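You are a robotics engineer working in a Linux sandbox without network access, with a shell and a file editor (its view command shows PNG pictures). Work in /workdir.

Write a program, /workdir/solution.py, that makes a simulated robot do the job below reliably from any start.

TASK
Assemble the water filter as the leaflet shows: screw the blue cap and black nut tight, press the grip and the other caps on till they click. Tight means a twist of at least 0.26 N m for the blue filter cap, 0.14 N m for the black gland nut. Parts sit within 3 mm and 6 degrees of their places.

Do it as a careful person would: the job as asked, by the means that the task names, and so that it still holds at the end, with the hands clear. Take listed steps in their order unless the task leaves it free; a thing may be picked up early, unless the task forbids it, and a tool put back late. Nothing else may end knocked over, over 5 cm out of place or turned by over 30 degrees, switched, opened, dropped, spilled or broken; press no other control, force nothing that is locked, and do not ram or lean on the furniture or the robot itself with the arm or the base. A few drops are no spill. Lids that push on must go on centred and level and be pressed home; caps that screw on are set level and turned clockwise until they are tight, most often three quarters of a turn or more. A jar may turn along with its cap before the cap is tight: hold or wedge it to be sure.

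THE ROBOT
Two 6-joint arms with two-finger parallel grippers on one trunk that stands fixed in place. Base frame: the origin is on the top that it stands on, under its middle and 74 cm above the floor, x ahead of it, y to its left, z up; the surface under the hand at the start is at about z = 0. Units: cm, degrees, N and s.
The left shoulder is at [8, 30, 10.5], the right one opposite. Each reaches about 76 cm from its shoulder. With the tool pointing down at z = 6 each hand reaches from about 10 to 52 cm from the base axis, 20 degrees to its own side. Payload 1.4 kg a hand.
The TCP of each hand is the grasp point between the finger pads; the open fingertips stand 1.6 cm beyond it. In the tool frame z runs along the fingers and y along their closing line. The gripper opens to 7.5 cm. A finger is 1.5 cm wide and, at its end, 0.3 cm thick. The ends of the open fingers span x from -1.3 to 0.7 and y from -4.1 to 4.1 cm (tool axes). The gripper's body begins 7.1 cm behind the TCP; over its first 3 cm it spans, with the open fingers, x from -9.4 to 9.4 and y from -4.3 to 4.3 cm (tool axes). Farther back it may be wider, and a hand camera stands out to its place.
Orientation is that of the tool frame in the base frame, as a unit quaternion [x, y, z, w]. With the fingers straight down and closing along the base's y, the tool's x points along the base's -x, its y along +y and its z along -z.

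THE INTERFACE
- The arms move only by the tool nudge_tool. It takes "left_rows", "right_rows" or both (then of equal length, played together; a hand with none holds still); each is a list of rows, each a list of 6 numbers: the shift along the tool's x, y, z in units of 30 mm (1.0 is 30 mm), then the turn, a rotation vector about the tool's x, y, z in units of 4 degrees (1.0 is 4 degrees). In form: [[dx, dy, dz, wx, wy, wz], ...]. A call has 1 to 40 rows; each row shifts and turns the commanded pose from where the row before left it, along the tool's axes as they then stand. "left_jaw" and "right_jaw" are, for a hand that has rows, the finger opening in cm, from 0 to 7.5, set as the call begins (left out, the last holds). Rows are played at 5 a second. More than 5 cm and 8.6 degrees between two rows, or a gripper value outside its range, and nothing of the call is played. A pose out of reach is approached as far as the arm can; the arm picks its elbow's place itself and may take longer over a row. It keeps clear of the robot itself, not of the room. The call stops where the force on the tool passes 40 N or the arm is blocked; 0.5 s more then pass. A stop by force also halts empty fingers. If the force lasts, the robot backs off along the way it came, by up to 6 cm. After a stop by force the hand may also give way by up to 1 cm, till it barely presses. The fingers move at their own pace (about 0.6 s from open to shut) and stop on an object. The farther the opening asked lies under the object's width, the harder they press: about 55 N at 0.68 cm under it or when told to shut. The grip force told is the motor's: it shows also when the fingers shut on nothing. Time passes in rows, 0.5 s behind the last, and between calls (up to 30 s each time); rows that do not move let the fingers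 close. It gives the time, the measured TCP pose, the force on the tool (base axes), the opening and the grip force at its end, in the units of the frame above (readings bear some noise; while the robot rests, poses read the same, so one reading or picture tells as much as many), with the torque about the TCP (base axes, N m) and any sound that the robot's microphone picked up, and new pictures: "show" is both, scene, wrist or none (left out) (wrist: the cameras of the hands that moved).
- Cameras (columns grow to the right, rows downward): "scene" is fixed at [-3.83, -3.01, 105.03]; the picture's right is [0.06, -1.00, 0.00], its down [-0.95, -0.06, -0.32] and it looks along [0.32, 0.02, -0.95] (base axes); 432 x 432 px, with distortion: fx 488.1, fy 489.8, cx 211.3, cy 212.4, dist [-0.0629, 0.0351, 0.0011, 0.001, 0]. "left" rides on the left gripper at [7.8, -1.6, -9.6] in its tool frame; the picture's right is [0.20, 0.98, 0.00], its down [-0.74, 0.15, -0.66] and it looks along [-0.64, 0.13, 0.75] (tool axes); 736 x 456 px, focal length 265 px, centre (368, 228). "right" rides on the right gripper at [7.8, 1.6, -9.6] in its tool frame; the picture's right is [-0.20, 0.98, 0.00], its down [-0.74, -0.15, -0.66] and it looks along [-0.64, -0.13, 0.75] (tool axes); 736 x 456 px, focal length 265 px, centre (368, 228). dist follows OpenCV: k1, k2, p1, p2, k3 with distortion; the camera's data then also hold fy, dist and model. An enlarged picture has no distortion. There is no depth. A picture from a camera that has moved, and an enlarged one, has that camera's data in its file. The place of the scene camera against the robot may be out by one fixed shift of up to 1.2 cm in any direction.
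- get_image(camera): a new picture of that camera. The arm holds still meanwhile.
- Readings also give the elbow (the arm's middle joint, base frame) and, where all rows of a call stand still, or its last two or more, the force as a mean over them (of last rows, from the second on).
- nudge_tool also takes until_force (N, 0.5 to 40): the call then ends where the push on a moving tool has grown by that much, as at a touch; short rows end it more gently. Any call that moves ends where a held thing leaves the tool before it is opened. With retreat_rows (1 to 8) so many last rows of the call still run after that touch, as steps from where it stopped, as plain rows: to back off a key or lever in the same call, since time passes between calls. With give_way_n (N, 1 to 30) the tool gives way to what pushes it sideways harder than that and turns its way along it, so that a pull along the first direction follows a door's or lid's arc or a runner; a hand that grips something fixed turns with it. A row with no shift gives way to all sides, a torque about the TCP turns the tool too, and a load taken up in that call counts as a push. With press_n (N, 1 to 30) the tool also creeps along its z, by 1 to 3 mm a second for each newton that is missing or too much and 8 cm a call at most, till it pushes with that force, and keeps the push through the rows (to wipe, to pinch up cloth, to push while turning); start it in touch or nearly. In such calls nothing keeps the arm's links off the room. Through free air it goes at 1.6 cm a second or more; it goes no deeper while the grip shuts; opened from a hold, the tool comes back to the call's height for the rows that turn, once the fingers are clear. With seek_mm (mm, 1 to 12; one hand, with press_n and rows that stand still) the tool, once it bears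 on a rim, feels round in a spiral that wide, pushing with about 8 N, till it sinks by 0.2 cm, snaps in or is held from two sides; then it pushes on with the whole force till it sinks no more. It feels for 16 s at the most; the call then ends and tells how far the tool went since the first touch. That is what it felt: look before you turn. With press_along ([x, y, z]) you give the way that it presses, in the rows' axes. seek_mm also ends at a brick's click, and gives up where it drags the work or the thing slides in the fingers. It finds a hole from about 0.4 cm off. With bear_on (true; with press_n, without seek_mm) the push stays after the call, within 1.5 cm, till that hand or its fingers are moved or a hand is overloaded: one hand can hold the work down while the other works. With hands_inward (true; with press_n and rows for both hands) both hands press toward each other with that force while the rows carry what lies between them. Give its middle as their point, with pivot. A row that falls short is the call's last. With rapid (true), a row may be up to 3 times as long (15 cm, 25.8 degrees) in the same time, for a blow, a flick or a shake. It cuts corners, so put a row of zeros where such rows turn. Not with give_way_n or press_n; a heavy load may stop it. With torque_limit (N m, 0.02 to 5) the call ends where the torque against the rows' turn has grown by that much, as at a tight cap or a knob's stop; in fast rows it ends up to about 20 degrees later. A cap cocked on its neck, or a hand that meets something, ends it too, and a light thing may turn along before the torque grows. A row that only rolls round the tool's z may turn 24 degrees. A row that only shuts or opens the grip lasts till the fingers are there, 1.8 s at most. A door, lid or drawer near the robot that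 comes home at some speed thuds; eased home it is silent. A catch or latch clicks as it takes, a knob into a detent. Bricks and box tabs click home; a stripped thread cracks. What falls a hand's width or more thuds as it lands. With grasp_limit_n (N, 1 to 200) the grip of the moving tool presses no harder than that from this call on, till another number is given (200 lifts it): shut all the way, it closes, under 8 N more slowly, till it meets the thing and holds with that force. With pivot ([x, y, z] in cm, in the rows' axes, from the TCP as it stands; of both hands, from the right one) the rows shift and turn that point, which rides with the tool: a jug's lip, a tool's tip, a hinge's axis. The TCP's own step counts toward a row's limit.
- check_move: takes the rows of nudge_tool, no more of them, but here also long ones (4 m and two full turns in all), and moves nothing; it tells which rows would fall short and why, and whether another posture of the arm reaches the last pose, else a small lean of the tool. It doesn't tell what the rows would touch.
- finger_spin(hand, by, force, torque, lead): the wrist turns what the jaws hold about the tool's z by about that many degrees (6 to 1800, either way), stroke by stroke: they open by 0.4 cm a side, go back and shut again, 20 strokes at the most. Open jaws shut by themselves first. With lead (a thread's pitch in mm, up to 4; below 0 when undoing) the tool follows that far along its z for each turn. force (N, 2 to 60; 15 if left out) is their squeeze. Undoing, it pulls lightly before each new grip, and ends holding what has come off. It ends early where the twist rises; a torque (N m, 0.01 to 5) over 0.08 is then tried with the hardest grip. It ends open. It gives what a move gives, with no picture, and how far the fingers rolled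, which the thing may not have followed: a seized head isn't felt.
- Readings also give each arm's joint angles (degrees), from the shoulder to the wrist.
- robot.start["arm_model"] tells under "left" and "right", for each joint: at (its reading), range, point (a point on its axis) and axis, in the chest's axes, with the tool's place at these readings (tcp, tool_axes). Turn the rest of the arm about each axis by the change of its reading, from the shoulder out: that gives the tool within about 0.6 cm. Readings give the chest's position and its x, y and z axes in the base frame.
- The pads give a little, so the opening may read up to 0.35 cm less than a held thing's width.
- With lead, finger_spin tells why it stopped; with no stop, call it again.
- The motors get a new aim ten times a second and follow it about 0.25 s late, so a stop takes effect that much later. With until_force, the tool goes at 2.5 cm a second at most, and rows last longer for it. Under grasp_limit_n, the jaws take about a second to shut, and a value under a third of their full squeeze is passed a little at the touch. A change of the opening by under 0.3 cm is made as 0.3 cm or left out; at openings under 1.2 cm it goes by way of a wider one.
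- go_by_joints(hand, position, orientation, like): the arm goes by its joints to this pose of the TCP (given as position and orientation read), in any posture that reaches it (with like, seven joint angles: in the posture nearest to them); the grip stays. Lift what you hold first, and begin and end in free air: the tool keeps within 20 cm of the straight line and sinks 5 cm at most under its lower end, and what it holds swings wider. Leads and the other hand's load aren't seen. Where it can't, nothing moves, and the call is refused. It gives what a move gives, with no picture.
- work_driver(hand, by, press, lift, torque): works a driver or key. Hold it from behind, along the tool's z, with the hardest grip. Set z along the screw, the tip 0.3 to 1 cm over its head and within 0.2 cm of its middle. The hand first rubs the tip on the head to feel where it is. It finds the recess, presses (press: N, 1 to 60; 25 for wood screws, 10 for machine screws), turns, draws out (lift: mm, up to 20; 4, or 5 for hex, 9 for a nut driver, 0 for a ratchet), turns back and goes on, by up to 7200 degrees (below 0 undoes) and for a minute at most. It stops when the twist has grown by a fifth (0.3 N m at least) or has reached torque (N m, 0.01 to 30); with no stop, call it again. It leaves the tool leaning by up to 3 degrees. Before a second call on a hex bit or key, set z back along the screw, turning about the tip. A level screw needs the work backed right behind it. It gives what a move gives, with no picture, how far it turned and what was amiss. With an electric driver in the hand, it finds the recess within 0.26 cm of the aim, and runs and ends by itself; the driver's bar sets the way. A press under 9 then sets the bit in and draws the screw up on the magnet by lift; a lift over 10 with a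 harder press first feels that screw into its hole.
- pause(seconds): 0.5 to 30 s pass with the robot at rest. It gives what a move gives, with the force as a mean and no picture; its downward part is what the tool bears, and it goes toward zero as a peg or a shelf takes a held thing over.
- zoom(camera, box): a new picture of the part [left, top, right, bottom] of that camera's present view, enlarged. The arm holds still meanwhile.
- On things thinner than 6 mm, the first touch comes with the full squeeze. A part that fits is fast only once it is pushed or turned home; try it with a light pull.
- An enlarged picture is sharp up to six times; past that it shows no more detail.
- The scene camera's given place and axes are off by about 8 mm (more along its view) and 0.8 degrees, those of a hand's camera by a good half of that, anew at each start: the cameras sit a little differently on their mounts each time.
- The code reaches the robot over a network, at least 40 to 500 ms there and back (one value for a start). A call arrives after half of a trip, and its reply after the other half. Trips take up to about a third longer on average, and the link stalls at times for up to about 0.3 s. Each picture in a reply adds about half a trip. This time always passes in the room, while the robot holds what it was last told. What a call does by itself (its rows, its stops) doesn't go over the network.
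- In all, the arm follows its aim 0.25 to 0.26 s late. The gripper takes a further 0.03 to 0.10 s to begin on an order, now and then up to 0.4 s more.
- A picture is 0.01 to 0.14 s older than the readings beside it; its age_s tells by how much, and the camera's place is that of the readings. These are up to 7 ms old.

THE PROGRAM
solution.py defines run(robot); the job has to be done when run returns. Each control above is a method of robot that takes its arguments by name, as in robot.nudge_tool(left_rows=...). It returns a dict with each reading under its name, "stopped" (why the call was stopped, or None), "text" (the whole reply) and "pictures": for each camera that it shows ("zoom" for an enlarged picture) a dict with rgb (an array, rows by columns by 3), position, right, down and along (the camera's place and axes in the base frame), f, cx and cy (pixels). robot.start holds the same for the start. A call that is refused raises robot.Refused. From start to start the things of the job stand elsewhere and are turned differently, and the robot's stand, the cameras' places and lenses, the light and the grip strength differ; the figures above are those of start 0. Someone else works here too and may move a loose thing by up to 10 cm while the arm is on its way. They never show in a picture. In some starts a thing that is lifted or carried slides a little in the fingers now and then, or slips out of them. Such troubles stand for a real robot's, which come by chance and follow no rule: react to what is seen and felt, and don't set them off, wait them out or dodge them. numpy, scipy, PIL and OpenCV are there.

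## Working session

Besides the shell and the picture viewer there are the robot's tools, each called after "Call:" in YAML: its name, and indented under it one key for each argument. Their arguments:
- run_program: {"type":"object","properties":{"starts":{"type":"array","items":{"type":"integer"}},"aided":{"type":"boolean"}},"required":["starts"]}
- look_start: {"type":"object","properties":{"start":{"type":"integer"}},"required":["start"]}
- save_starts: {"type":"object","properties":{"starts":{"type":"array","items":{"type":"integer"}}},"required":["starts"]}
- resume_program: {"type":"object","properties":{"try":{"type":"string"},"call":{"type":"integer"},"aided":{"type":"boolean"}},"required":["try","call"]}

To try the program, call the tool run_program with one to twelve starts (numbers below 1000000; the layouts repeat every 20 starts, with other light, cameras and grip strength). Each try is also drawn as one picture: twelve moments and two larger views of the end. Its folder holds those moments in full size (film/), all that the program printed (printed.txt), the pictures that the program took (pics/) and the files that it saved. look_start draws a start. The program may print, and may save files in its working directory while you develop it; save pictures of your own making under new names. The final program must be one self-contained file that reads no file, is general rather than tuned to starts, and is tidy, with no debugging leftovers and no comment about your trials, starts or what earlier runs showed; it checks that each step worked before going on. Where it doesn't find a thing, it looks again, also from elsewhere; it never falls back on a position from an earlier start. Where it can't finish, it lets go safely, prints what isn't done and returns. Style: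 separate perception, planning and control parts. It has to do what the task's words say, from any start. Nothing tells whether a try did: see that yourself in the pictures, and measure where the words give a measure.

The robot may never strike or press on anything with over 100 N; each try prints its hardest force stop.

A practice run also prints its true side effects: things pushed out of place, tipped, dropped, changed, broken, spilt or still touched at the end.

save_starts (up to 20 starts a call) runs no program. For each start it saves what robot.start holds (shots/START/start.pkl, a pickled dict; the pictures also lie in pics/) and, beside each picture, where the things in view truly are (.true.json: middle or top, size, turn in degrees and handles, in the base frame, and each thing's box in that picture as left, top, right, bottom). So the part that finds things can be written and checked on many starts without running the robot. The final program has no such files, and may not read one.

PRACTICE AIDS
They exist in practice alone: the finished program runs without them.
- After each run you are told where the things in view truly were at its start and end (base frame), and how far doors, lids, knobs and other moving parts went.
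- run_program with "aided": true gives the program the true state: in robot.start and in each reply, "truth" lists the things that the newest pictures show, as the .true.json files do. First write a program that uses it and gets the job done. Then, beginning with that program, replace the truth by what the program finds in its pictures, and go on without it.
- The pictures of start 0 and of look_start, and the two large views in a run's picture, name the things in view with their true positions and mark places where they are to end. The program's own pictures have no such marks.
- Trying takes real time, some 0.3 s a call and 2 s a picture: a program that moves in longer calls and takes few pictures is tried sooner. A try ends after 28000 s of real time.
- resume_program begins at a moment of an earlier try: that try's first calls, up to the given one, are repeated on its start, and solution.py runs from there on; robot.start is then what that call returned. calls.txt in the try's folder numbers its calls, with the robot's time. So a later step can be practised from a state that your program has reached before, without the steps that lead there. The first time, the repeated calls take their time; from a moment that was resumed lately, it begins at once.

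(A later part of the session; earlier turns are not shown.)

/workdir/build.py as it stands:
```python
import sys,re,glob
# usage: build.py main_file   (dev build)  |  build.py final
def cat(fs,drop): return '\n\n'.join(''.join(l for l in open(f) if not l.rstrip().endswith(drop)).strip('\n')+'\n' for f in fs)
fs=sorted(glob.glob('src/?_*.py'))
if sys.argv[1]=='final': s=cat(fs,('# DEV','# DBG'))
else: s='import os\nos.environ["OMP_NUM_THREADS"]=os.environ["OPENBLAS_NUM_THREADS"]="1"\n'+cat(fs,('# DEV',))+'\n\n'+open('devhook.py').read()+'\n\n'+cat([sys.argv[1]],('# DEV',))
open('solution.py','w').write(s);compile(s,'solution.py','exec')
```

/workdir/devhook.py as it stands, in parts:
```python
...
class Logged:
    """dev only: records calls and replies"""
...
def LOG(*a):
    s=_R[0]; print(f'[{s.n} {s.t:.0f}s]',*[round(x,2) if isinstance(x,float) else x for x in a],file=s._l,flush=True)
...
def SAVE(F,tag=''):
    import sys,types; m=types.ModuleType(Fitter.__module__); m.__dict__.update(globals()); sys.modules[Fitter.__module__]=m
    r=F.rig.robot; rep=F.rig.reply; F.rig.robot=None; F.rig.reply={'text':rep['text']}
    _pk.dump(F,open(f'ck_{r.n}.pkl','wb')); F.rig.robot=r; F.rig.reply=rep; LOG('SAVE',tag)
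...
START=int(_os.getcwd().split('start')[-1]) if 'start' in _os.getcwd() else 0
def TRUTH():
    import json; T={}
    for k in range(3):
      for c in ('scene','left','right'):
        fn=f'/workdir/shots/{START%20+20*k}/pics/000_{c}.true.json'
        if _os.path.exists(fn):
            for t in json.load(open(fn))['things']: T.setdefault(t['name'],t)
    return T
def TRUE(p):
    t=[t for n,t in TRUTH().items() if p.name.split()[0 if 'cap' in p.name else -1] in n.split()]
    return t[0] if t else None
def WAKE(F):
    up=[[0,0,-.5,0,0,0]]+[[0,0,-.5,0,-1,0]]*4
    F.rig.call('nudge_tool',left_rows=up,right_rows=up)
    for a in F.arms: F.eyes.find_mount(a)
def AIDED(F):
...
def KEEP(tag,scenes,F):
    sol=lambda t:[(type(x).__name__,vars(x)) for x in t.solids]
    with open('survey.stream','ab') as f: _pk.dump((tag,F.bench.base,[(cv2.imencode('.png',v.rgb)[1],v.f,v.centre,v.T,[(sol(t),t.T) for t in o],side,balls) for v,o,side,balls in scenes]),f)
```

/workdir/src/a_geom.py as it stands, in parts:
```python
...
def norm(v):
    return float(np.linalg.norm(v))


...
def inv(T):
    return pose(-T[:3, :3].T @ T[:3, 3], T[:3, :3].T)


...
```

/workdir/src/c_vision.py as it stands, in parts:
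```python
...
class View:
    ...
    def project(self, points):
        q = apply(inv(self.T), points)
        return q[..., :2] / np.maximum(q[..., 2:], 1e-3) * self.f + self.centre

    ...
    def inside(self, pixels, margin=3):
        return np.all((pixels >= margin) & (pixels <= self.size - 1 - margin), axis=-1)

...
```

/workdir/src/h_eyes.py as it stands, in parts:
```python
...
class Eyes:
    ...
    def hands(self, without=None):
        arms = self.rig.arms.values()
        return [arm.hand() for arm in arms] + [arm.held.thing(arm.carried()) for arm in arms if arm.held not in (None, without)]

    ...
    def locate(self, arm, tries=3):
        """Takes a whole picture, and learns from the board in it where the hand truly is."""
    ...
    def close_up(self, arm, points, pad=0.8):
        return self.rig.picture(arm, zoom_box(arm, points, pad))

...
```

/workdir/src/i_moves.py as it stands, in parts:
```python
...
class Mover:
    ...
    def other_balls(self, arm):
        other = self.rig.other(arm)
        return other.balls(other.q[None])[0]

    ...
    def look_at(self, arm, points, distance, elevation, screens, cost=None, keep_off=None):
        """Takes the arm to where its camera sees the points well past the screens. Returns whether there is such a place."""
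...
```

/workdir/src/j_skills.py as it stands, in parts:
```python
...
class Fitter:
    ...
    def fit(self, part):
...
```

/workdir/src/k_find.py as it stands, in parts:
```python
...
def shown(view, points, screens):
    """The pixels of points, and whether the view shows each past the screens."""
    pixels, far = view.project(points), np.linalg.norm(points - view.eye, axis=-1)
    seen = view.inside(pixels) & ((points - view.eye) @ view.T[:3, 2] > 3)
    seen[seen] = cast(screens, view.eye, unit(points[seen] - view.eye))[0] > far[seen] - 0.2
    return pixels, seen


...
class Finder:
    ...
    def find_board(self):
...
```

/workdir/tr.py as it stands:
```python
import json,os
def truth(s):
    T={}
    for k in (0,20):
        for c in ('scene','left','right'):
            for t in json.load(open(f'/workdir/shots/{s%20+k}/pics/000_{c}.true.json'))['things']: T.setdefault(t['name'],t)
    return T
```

View /workdir/v/a.png

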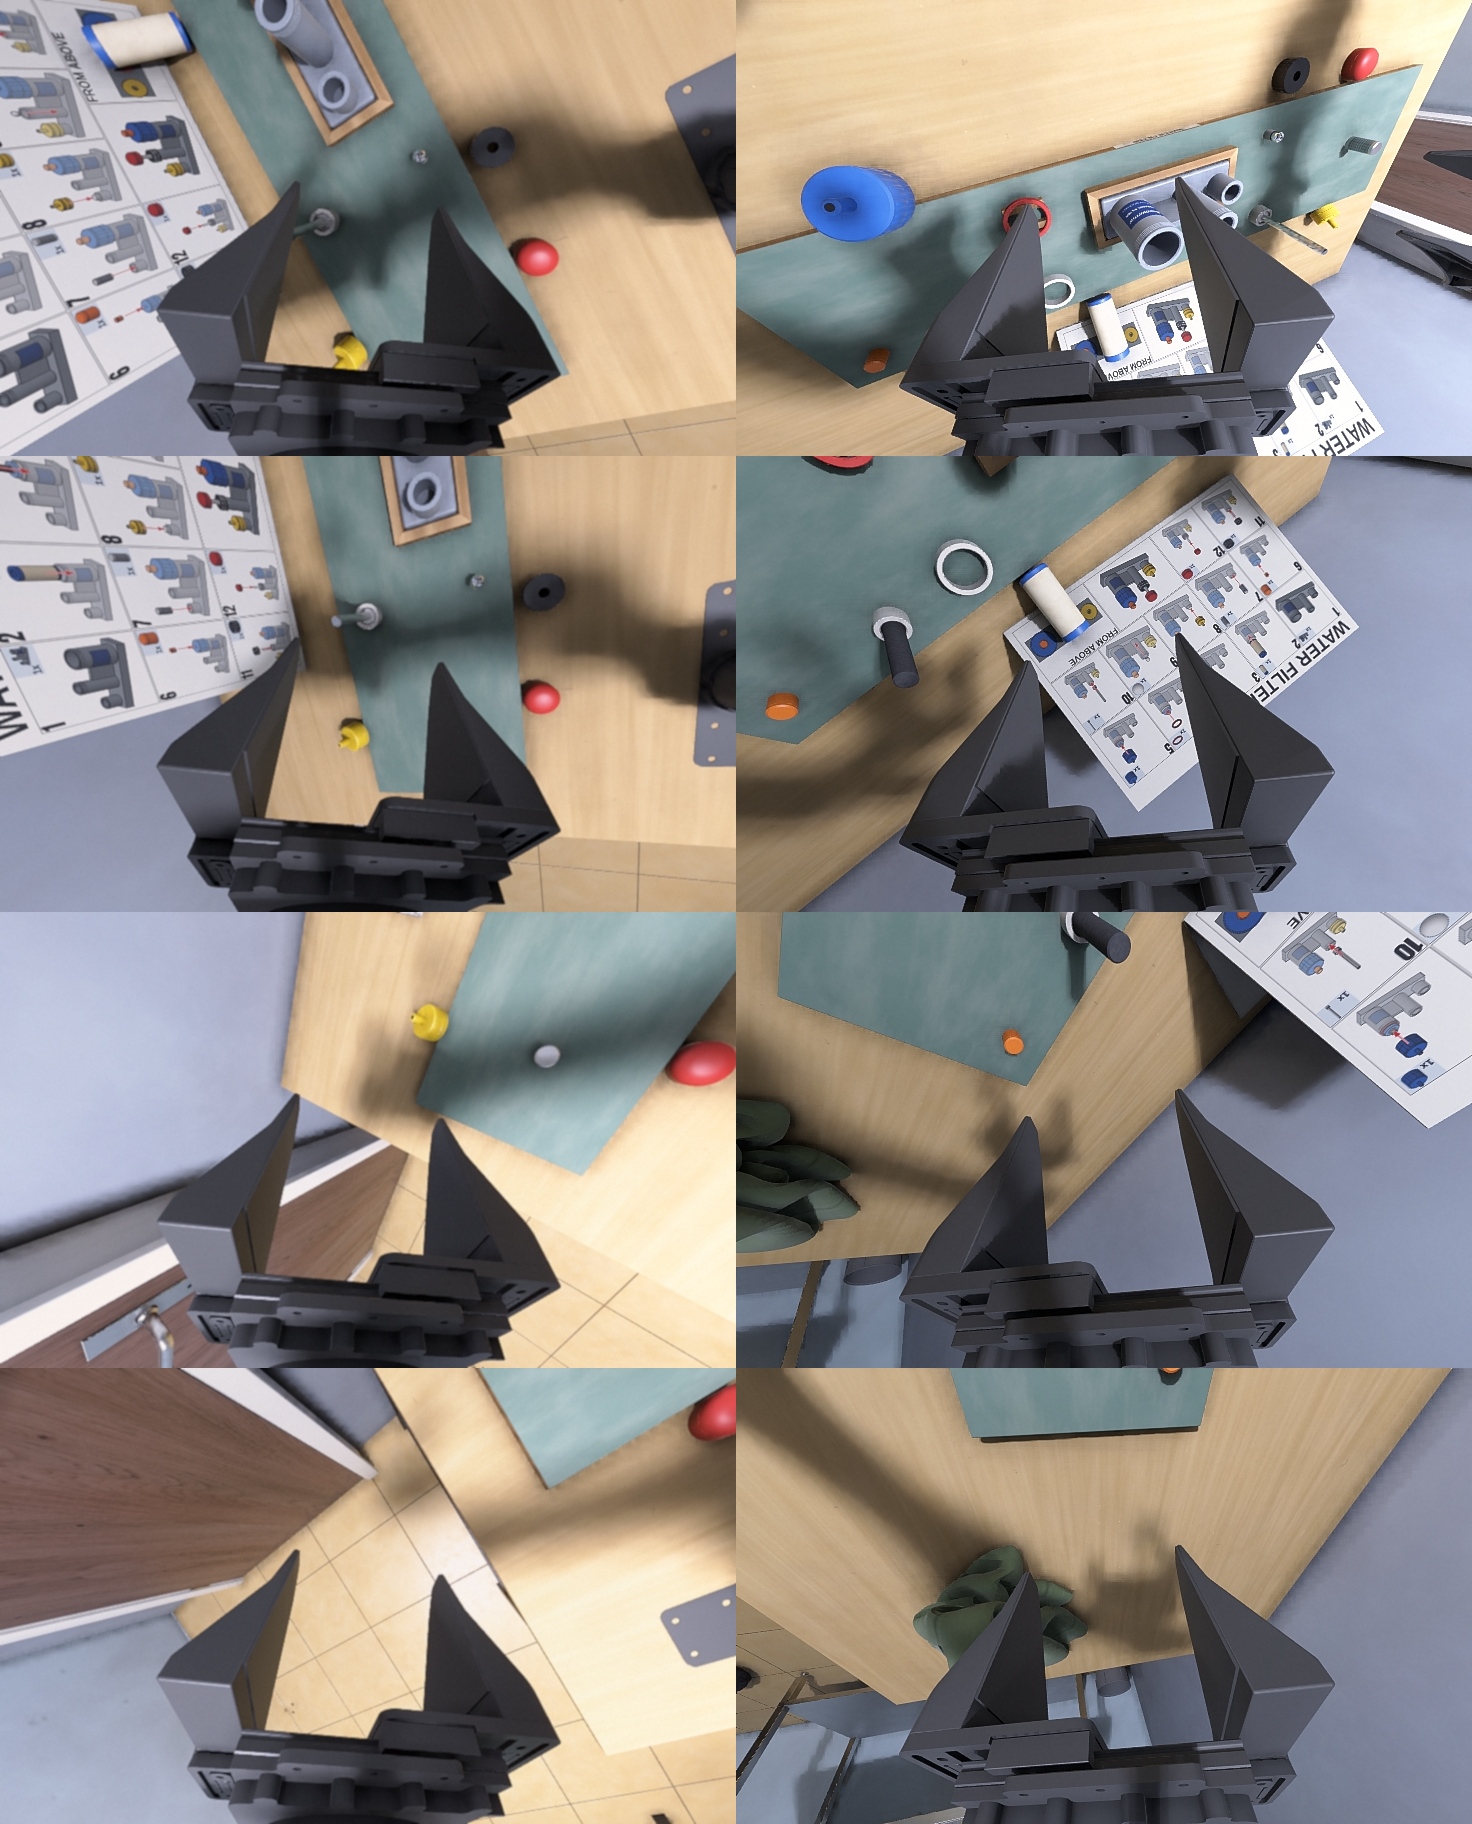

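View /workdir/v/b.png

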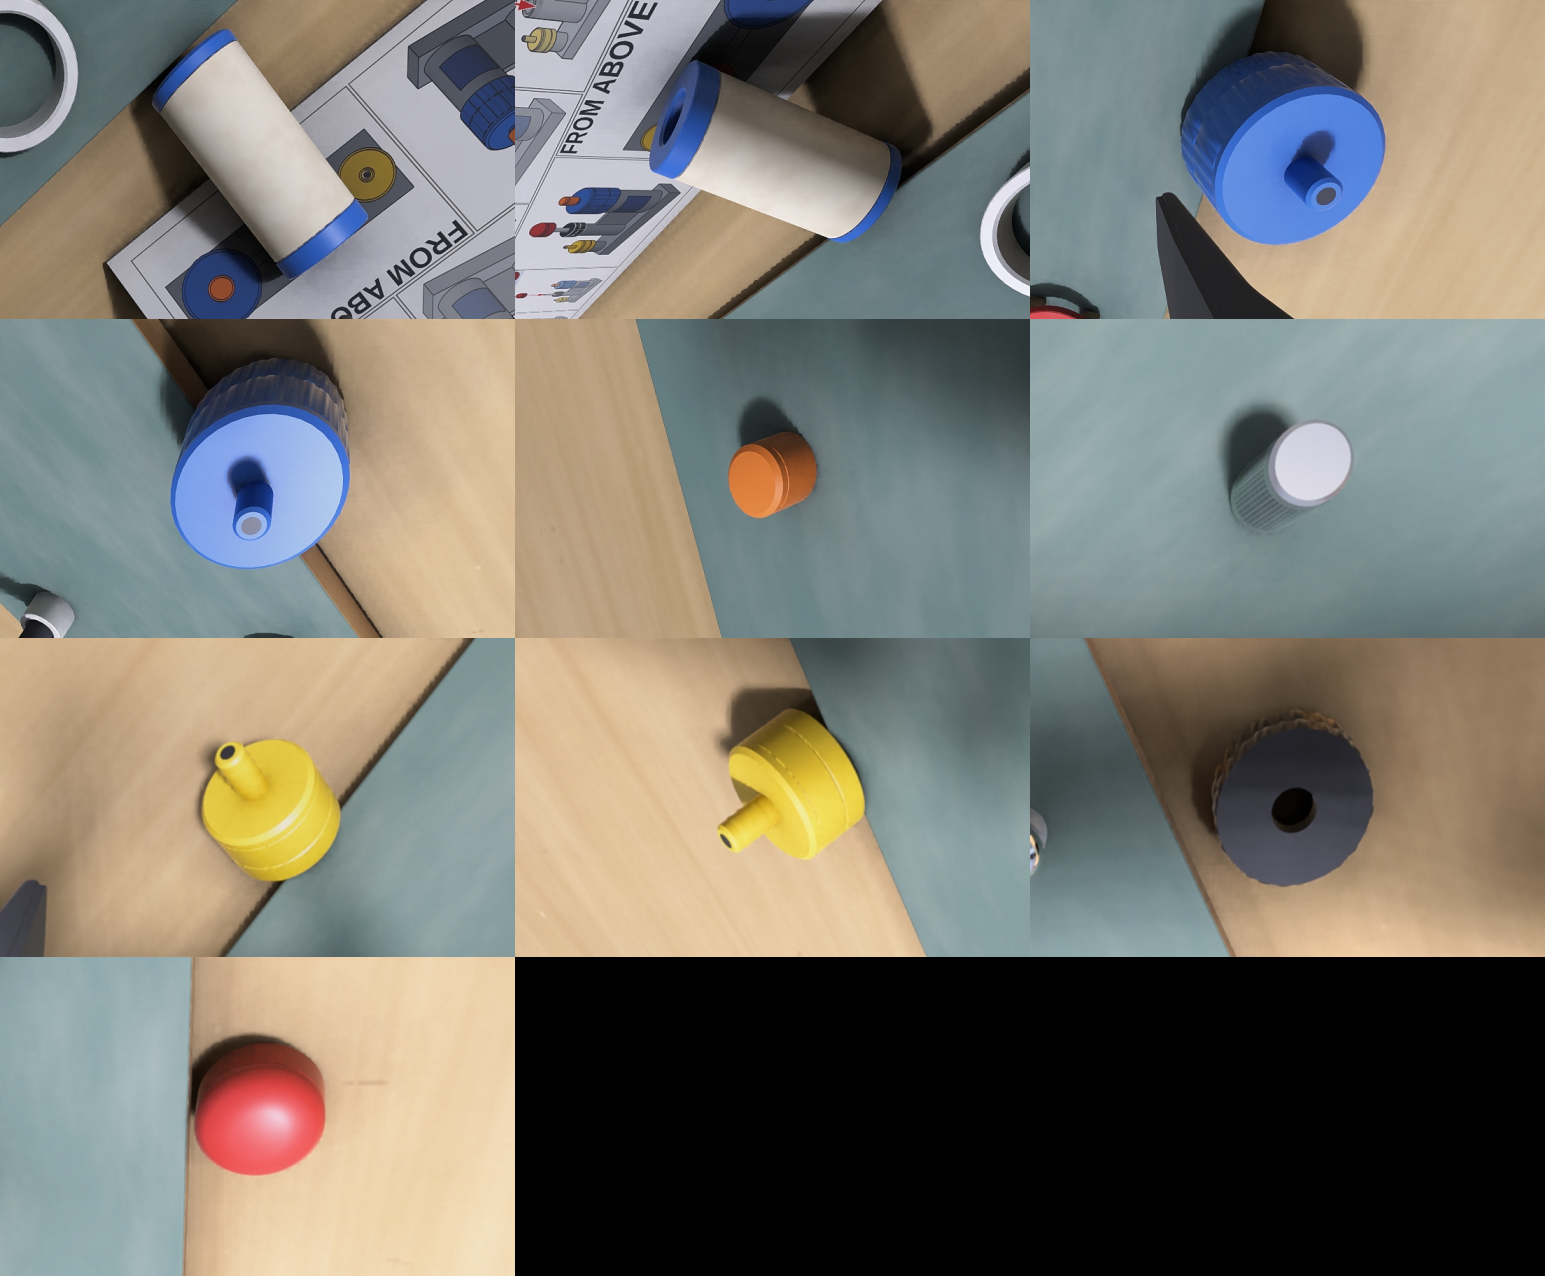

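```bash
cd /workdir && python -c "
from tr import truth
import numpy as np,collections
D=collections.defaultdict(list)
for s in range(20):
    T=truth(s); b=np.array(T['filter pump body']['centre'])*[1,1,0]
    for n,t in T.items(): D[n].append((s,*(np.array(t['centre'])-b).round(0),round(t.get('tilt',0))))
for n,v in D.items():
    a=np.array(v); print(n,len(v),'x',a[:,1].min(),a[:,1].max(),'y',a[:,2].min(),a[:,2].max())
for n in D:
    if len(D[n])<21 and np.ptp(np.array(D[n])[:,1])>1: print(n,[tuple(int(x) for x in r) for r in D[n]])
print(truth(0)['water filter leaflet'])
"
```

```text
cream ceramic cartridge 20 x 5.0 18.0 y -18.0 11.0
black carbon core 20 x 9.0 9.0 y -26.0 -26.0
red gasket 20 x -3.0 -3.0 y -17.0 -17.0
mesh strainer 19 x -12.0 19.0 y 9.0 43.0
steel valve ball 17 x -4.0 -4.0 y 16.0 16.0
pump piston 19 x 9.0 9.0 y 17.0 17.0
blue filter cap 20 x -17.0 -4.0 y -31.0 -2.0
orange dust cap 20 x -10.0 19.0 y -42.0 -24.0
yellow inlet cap 20 x -12.0 20.0 y 18.0 50.0
black gland nut 20 x -12.0 18.0 y 6.0 43.0
red palm grip 20 x -12.0 19.0 y 9.0 43.0
filter pump body 20 x 0.0 0.0 y 0.0 0.0
water filter board 20 x 3.0 3.0 y 0.0 0.0
water filter leaflet 18 x 25.0 31.0 y -6.0 8.0
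green hiking shorts 8 x -11.0 -11.0 y -68.0 -68.0
steel pot arm 2 x -10.0 -10.0 y 30.0 30.0
cream ceramic cartridge [(0, 16, 6, 5, 0), (1, 5, -14, 6, 0), (2, 17, -3, 5, 0), (3, 18, -12, 4, 51), (4, 11, -6, 6, 0), (5, 13, 9, 6, 0), (6, 16, 4, 5, 0), (7, 9, 2, 6, 0), (8, 10, -9, 6, 0), (9, 16, -15, 5, 0), (10, 12, 1, 6, 0), (11, 10, 8, 6, 0), (12, 9, 11, 6, 0), (13, 5, -18, 6, 0), (14, 7, 1, 6, 0), (15, 6, -13, 6, 0), (16, 5, -16, 6, 0), (17, 17, -5, 5, 43), (18, 9, -3, 6, 0), (19, 16, 10, 5, 0)]
mesh strainer [(0, -11, 32, 2, 0), (1, -11, 14, 2, 0), (2, 11, 32, 3, 0), (3, 2, 34, 3, 0), (4, 10, 30, 3, 0), (5, -4, 13, 3, 0), (6, -3, 41, 3, 0), (7, 5, 43, 3, 0), (9, 3, 37, 3, 0), (10, 0, 24, 3, 0), (11, -12, 9, 2, 0), (12, 19, 31, 2, 0), (13, -11, 37, 2, 0), (14, -12, 24, 2, 0), (15, -5, 42, 3, 0), (16, 7, 40, 3, 0), (17, 17, 37, 2, 0), (18, -3, 20, 3, 0), (19, 6, 34, 3, 0)]
blue filter cap [(0, -11, -16, 3, 0), (1, -13, -18, 3, 0), (2, -4, -30, 5, 0), (3, -10, -29, 4, 21), (4, -11, -30, 3, 0), (5, -11, -6, 3, 0), (6, -13, -11, 3, 0), (7, -13, -21, 3, 0), (8, -13, -5, 3, 0), (9, -13, -21, 3, 0), (10, -10, -26, 4, 18), (11, -10, -5, 4, 23), (12, -14, -11, 3, 0), (13, -14, -8, 3, 0), (14, -4, -28, 5, 0), (15, -17, -31, 3, 140), (16, -6, -25, 5, 0), (17, -9, -28, 4, 24), (18, -9, -2, 4, 24), (19, -9, -25, 4, 24)]
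orange dust cap [(0, 19, -24, 1, 0), (1, 13, -32, 2, 0), (2, -10, -33, 1, 0), (3, 9, -39, 2, 0), (4, 17, -26, 1, 0), (5, -2, -41, 2, 0), (6, 15, -34, 1, 90), (7, 14, -28, 1, 0), (8, -2, -42, 2, 0), (9, 2, -39, 2, 0), (10, 18, -30, 1, 180), (11, 15, -24, 1, 0), (12, -3, -37, 2, 0), (13, 7, -32, 2, 0), (14, 13, -30, 2, 0), (15, 1, -24, 2, 0), (16, -4, -40, 2, 0), (17, -9, -35, 1, 0), (18, 8, -29, 2, 0), (19, -3, -36, 2, 0)]
yellow inlet cap [(0, 6, 40, 4, 0), (1, -5, 36, 4, 0), (2, 3, 40, 4, 0), (3, 16, 34, 3, 28), (4, 1, 39, 4, 0), (5, -11, 18, 2, 0), (6, 18, 29, 2, 0), (7, 20, 36, 2, 128), (8, 13, 27, 4, 0), (9, 16, 29, 2, 0), (10, -6, 30, 4, 0), (11, -2, 50, 2, 128), (12, 12, 29, 4, 0), (13, 6, 41, 4, 0), (14, 9, 32, 4, 0), (15, 0, 38, 4, 0), (16, 16, 23, 2, 0), (17, -12, 22, 2, 0), (18, 1, 43, 4, 0), (19, -2, 21, 4, 0)]
black gland nut [(0, 17, 37, 1, 0), (1, -7, 29, 2, 0), (2, -12, 12, 1, 0), (3, -10, 19, 1, 0), (4, -8, 6, 2, 38), (5, 13, 41, 2, 0), (6, -9, 13, 2, 30), (7, -2, 39, 2, 0), (8, -10, 37, 1, 0), (9, -12, 23, 1, 0), (10, 11, 43, 2, 0), (11, 11, 38, 2, 0), (12, -12, 16, 1, 0), (13, -1, 28, 2, 0), (14, -2, 21, 2, 0), (15, 18, 25, 1, 0), (16, -9, 16, 2, 30), (17, -2, 32, 2, 0), (18, 15, 25, 2, 34), (19, 18, 28, 1, 0)]
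red palm grip [(0, 15, 26, 2, 36), (1, 12, 25, 3, 0), (2, -9, 34, 2, 28), (3, -10, 31, 1, 0), (4, 12, 43, 3, 0), (5, 19, 26, 1, 0), (6, 8, 40, 3, 0), (7, 11, 42, 3, 0), (8, -12, 10, 1, 0), (9, -6, 9, 3, 0), (10, 13, 23, 3, 0), (11, 12, 24, 3, 0), (12, 13, 38, 3, 0), (13, 19, 32, 1, 0), (14, 5, 42, 3, 0), (15, 10, 42, 3, 0), (16, -9, 35, 2, 37), (17, 10, 43, 3, 0), (18, -2, 35, 3, 0), (19, 6, 23, 3, 0)]
water filter leaflet [(0, 30, 0, 13, 0), (1, 27, -6, 13, 0), (3, 30, 1, 13, 0), (4, 27, 5, 13, 0), (5, 30, 0, 13, 0), (6, 30, 0, 13, 0), (7, 25, 2, 13, 0), (8, 27, -4, 13, 0), (9, 30, -1, 13, 0), (10, 27, 1, 13, 0), (11, 29, 8, 13, 0), (12, 27, -3, 13, 0), (13, 28, -2, 13, 0), (14, 29, 4, 13, 0), (15, 29, -2, 13, 0), (16, 29, -3, 13, 0), (18, 28, -6, 13, 0), (19, 31, -4, 13, 0)]
{'name': 'water filter leaflet', 'centre': [63.6, -6.2, 13.3], 'size': [42.0, 19.3, 26.5], 'yaw': -89.0, 'tilt': 0, 'foot_top_z': [0.0, 26.5], 'box': [148, -12, 356, 126]}
```

```bash
cd /workdir && python - <<'E'
from tr import truth
for s in range(20):
    T=truth(s)
    if 'steel pot arm' in T: print(s,T['steel pot arm'])
E
cat > m4.py <<'E'
def collect(F):
    Logged.limit=900; WAKE(F); D=Finder(F.rig,F.bench,F.eyes,F.mover); D.find_board()
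    b=TRUTH()['filter pump body']['centre']; LOG('BOARD',inv(F.bench.base)[:3,3],b,[a.errors[a.BASE]*[1,1,1,57,57,57] for a in F.arms])
    C={p:np.array(TRUE(p)['centre'])-[b[0],b[1],0] for p in F.bench.parts if p.T is None and TRUE(p)}; n={p:0 for p in C}
    for x,y in ((12,12),(12,-10),(12,38),(12,-34),(-7,38),(-8,-34),(-7,16),(-8,-12)):
        a=F.arms[y<0]
        if F.mover.look_at(a,np.array([[x,y,0.]]),(30,40),(58,88),[]):
            v=F.eyes.locate(a); KEEP('survey',[(v,F.eyes.hands(),a.side,F.mover.other_balls(a))],F)
            for p,c in C.items():
                if n[p]<2 and shown(v,c[None],F.eyes.hands())[1][0] and norm(c-v.eye)<45 and v.inside(v.project(c),25):
                    n[p]+=1; KEEP(p.name,[(F.eyes.close_up(a,c[None],math.hypot(p.radius,p.height/2)+1.5),F.eyes.hands(),a.side,None)],F)
        else: LOG('NOVIEW',x,y,a.side)
def run(robot):
    F=Fitter(Logged(robot)); P=F.bench.parts
    if START>=100: return collect(F)
    Logged.limit=1300; Logged.most=380
    AIDED(F)
    for k in ([7,8,9,10] if START<60 else [3,4]): SAVE(F,P[k].name); F.fit(P[k])
E
python build.py m4.py
```

```text
7 {'name': 'steel pot arm', 'centre': [23.9, 29.1, -27.1], 'size': [4.7, 0.3, 6.8], 'yaw': 0.0, 'tilt': 2, 'foot_top_z': [-30.5, -23.7], 'box': [195, 369, 202, 383]}
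12 {'name': 'steel pot arm', 'centre': [23.9, 29.1, -27.1], 'size': [4.7, 0.3, 6.8], 'yaw': 0.0, 'tilt': 2, 'foot_top_z': [-30.5, -23.7], 'box': [98, 336, 106, 355]}
```

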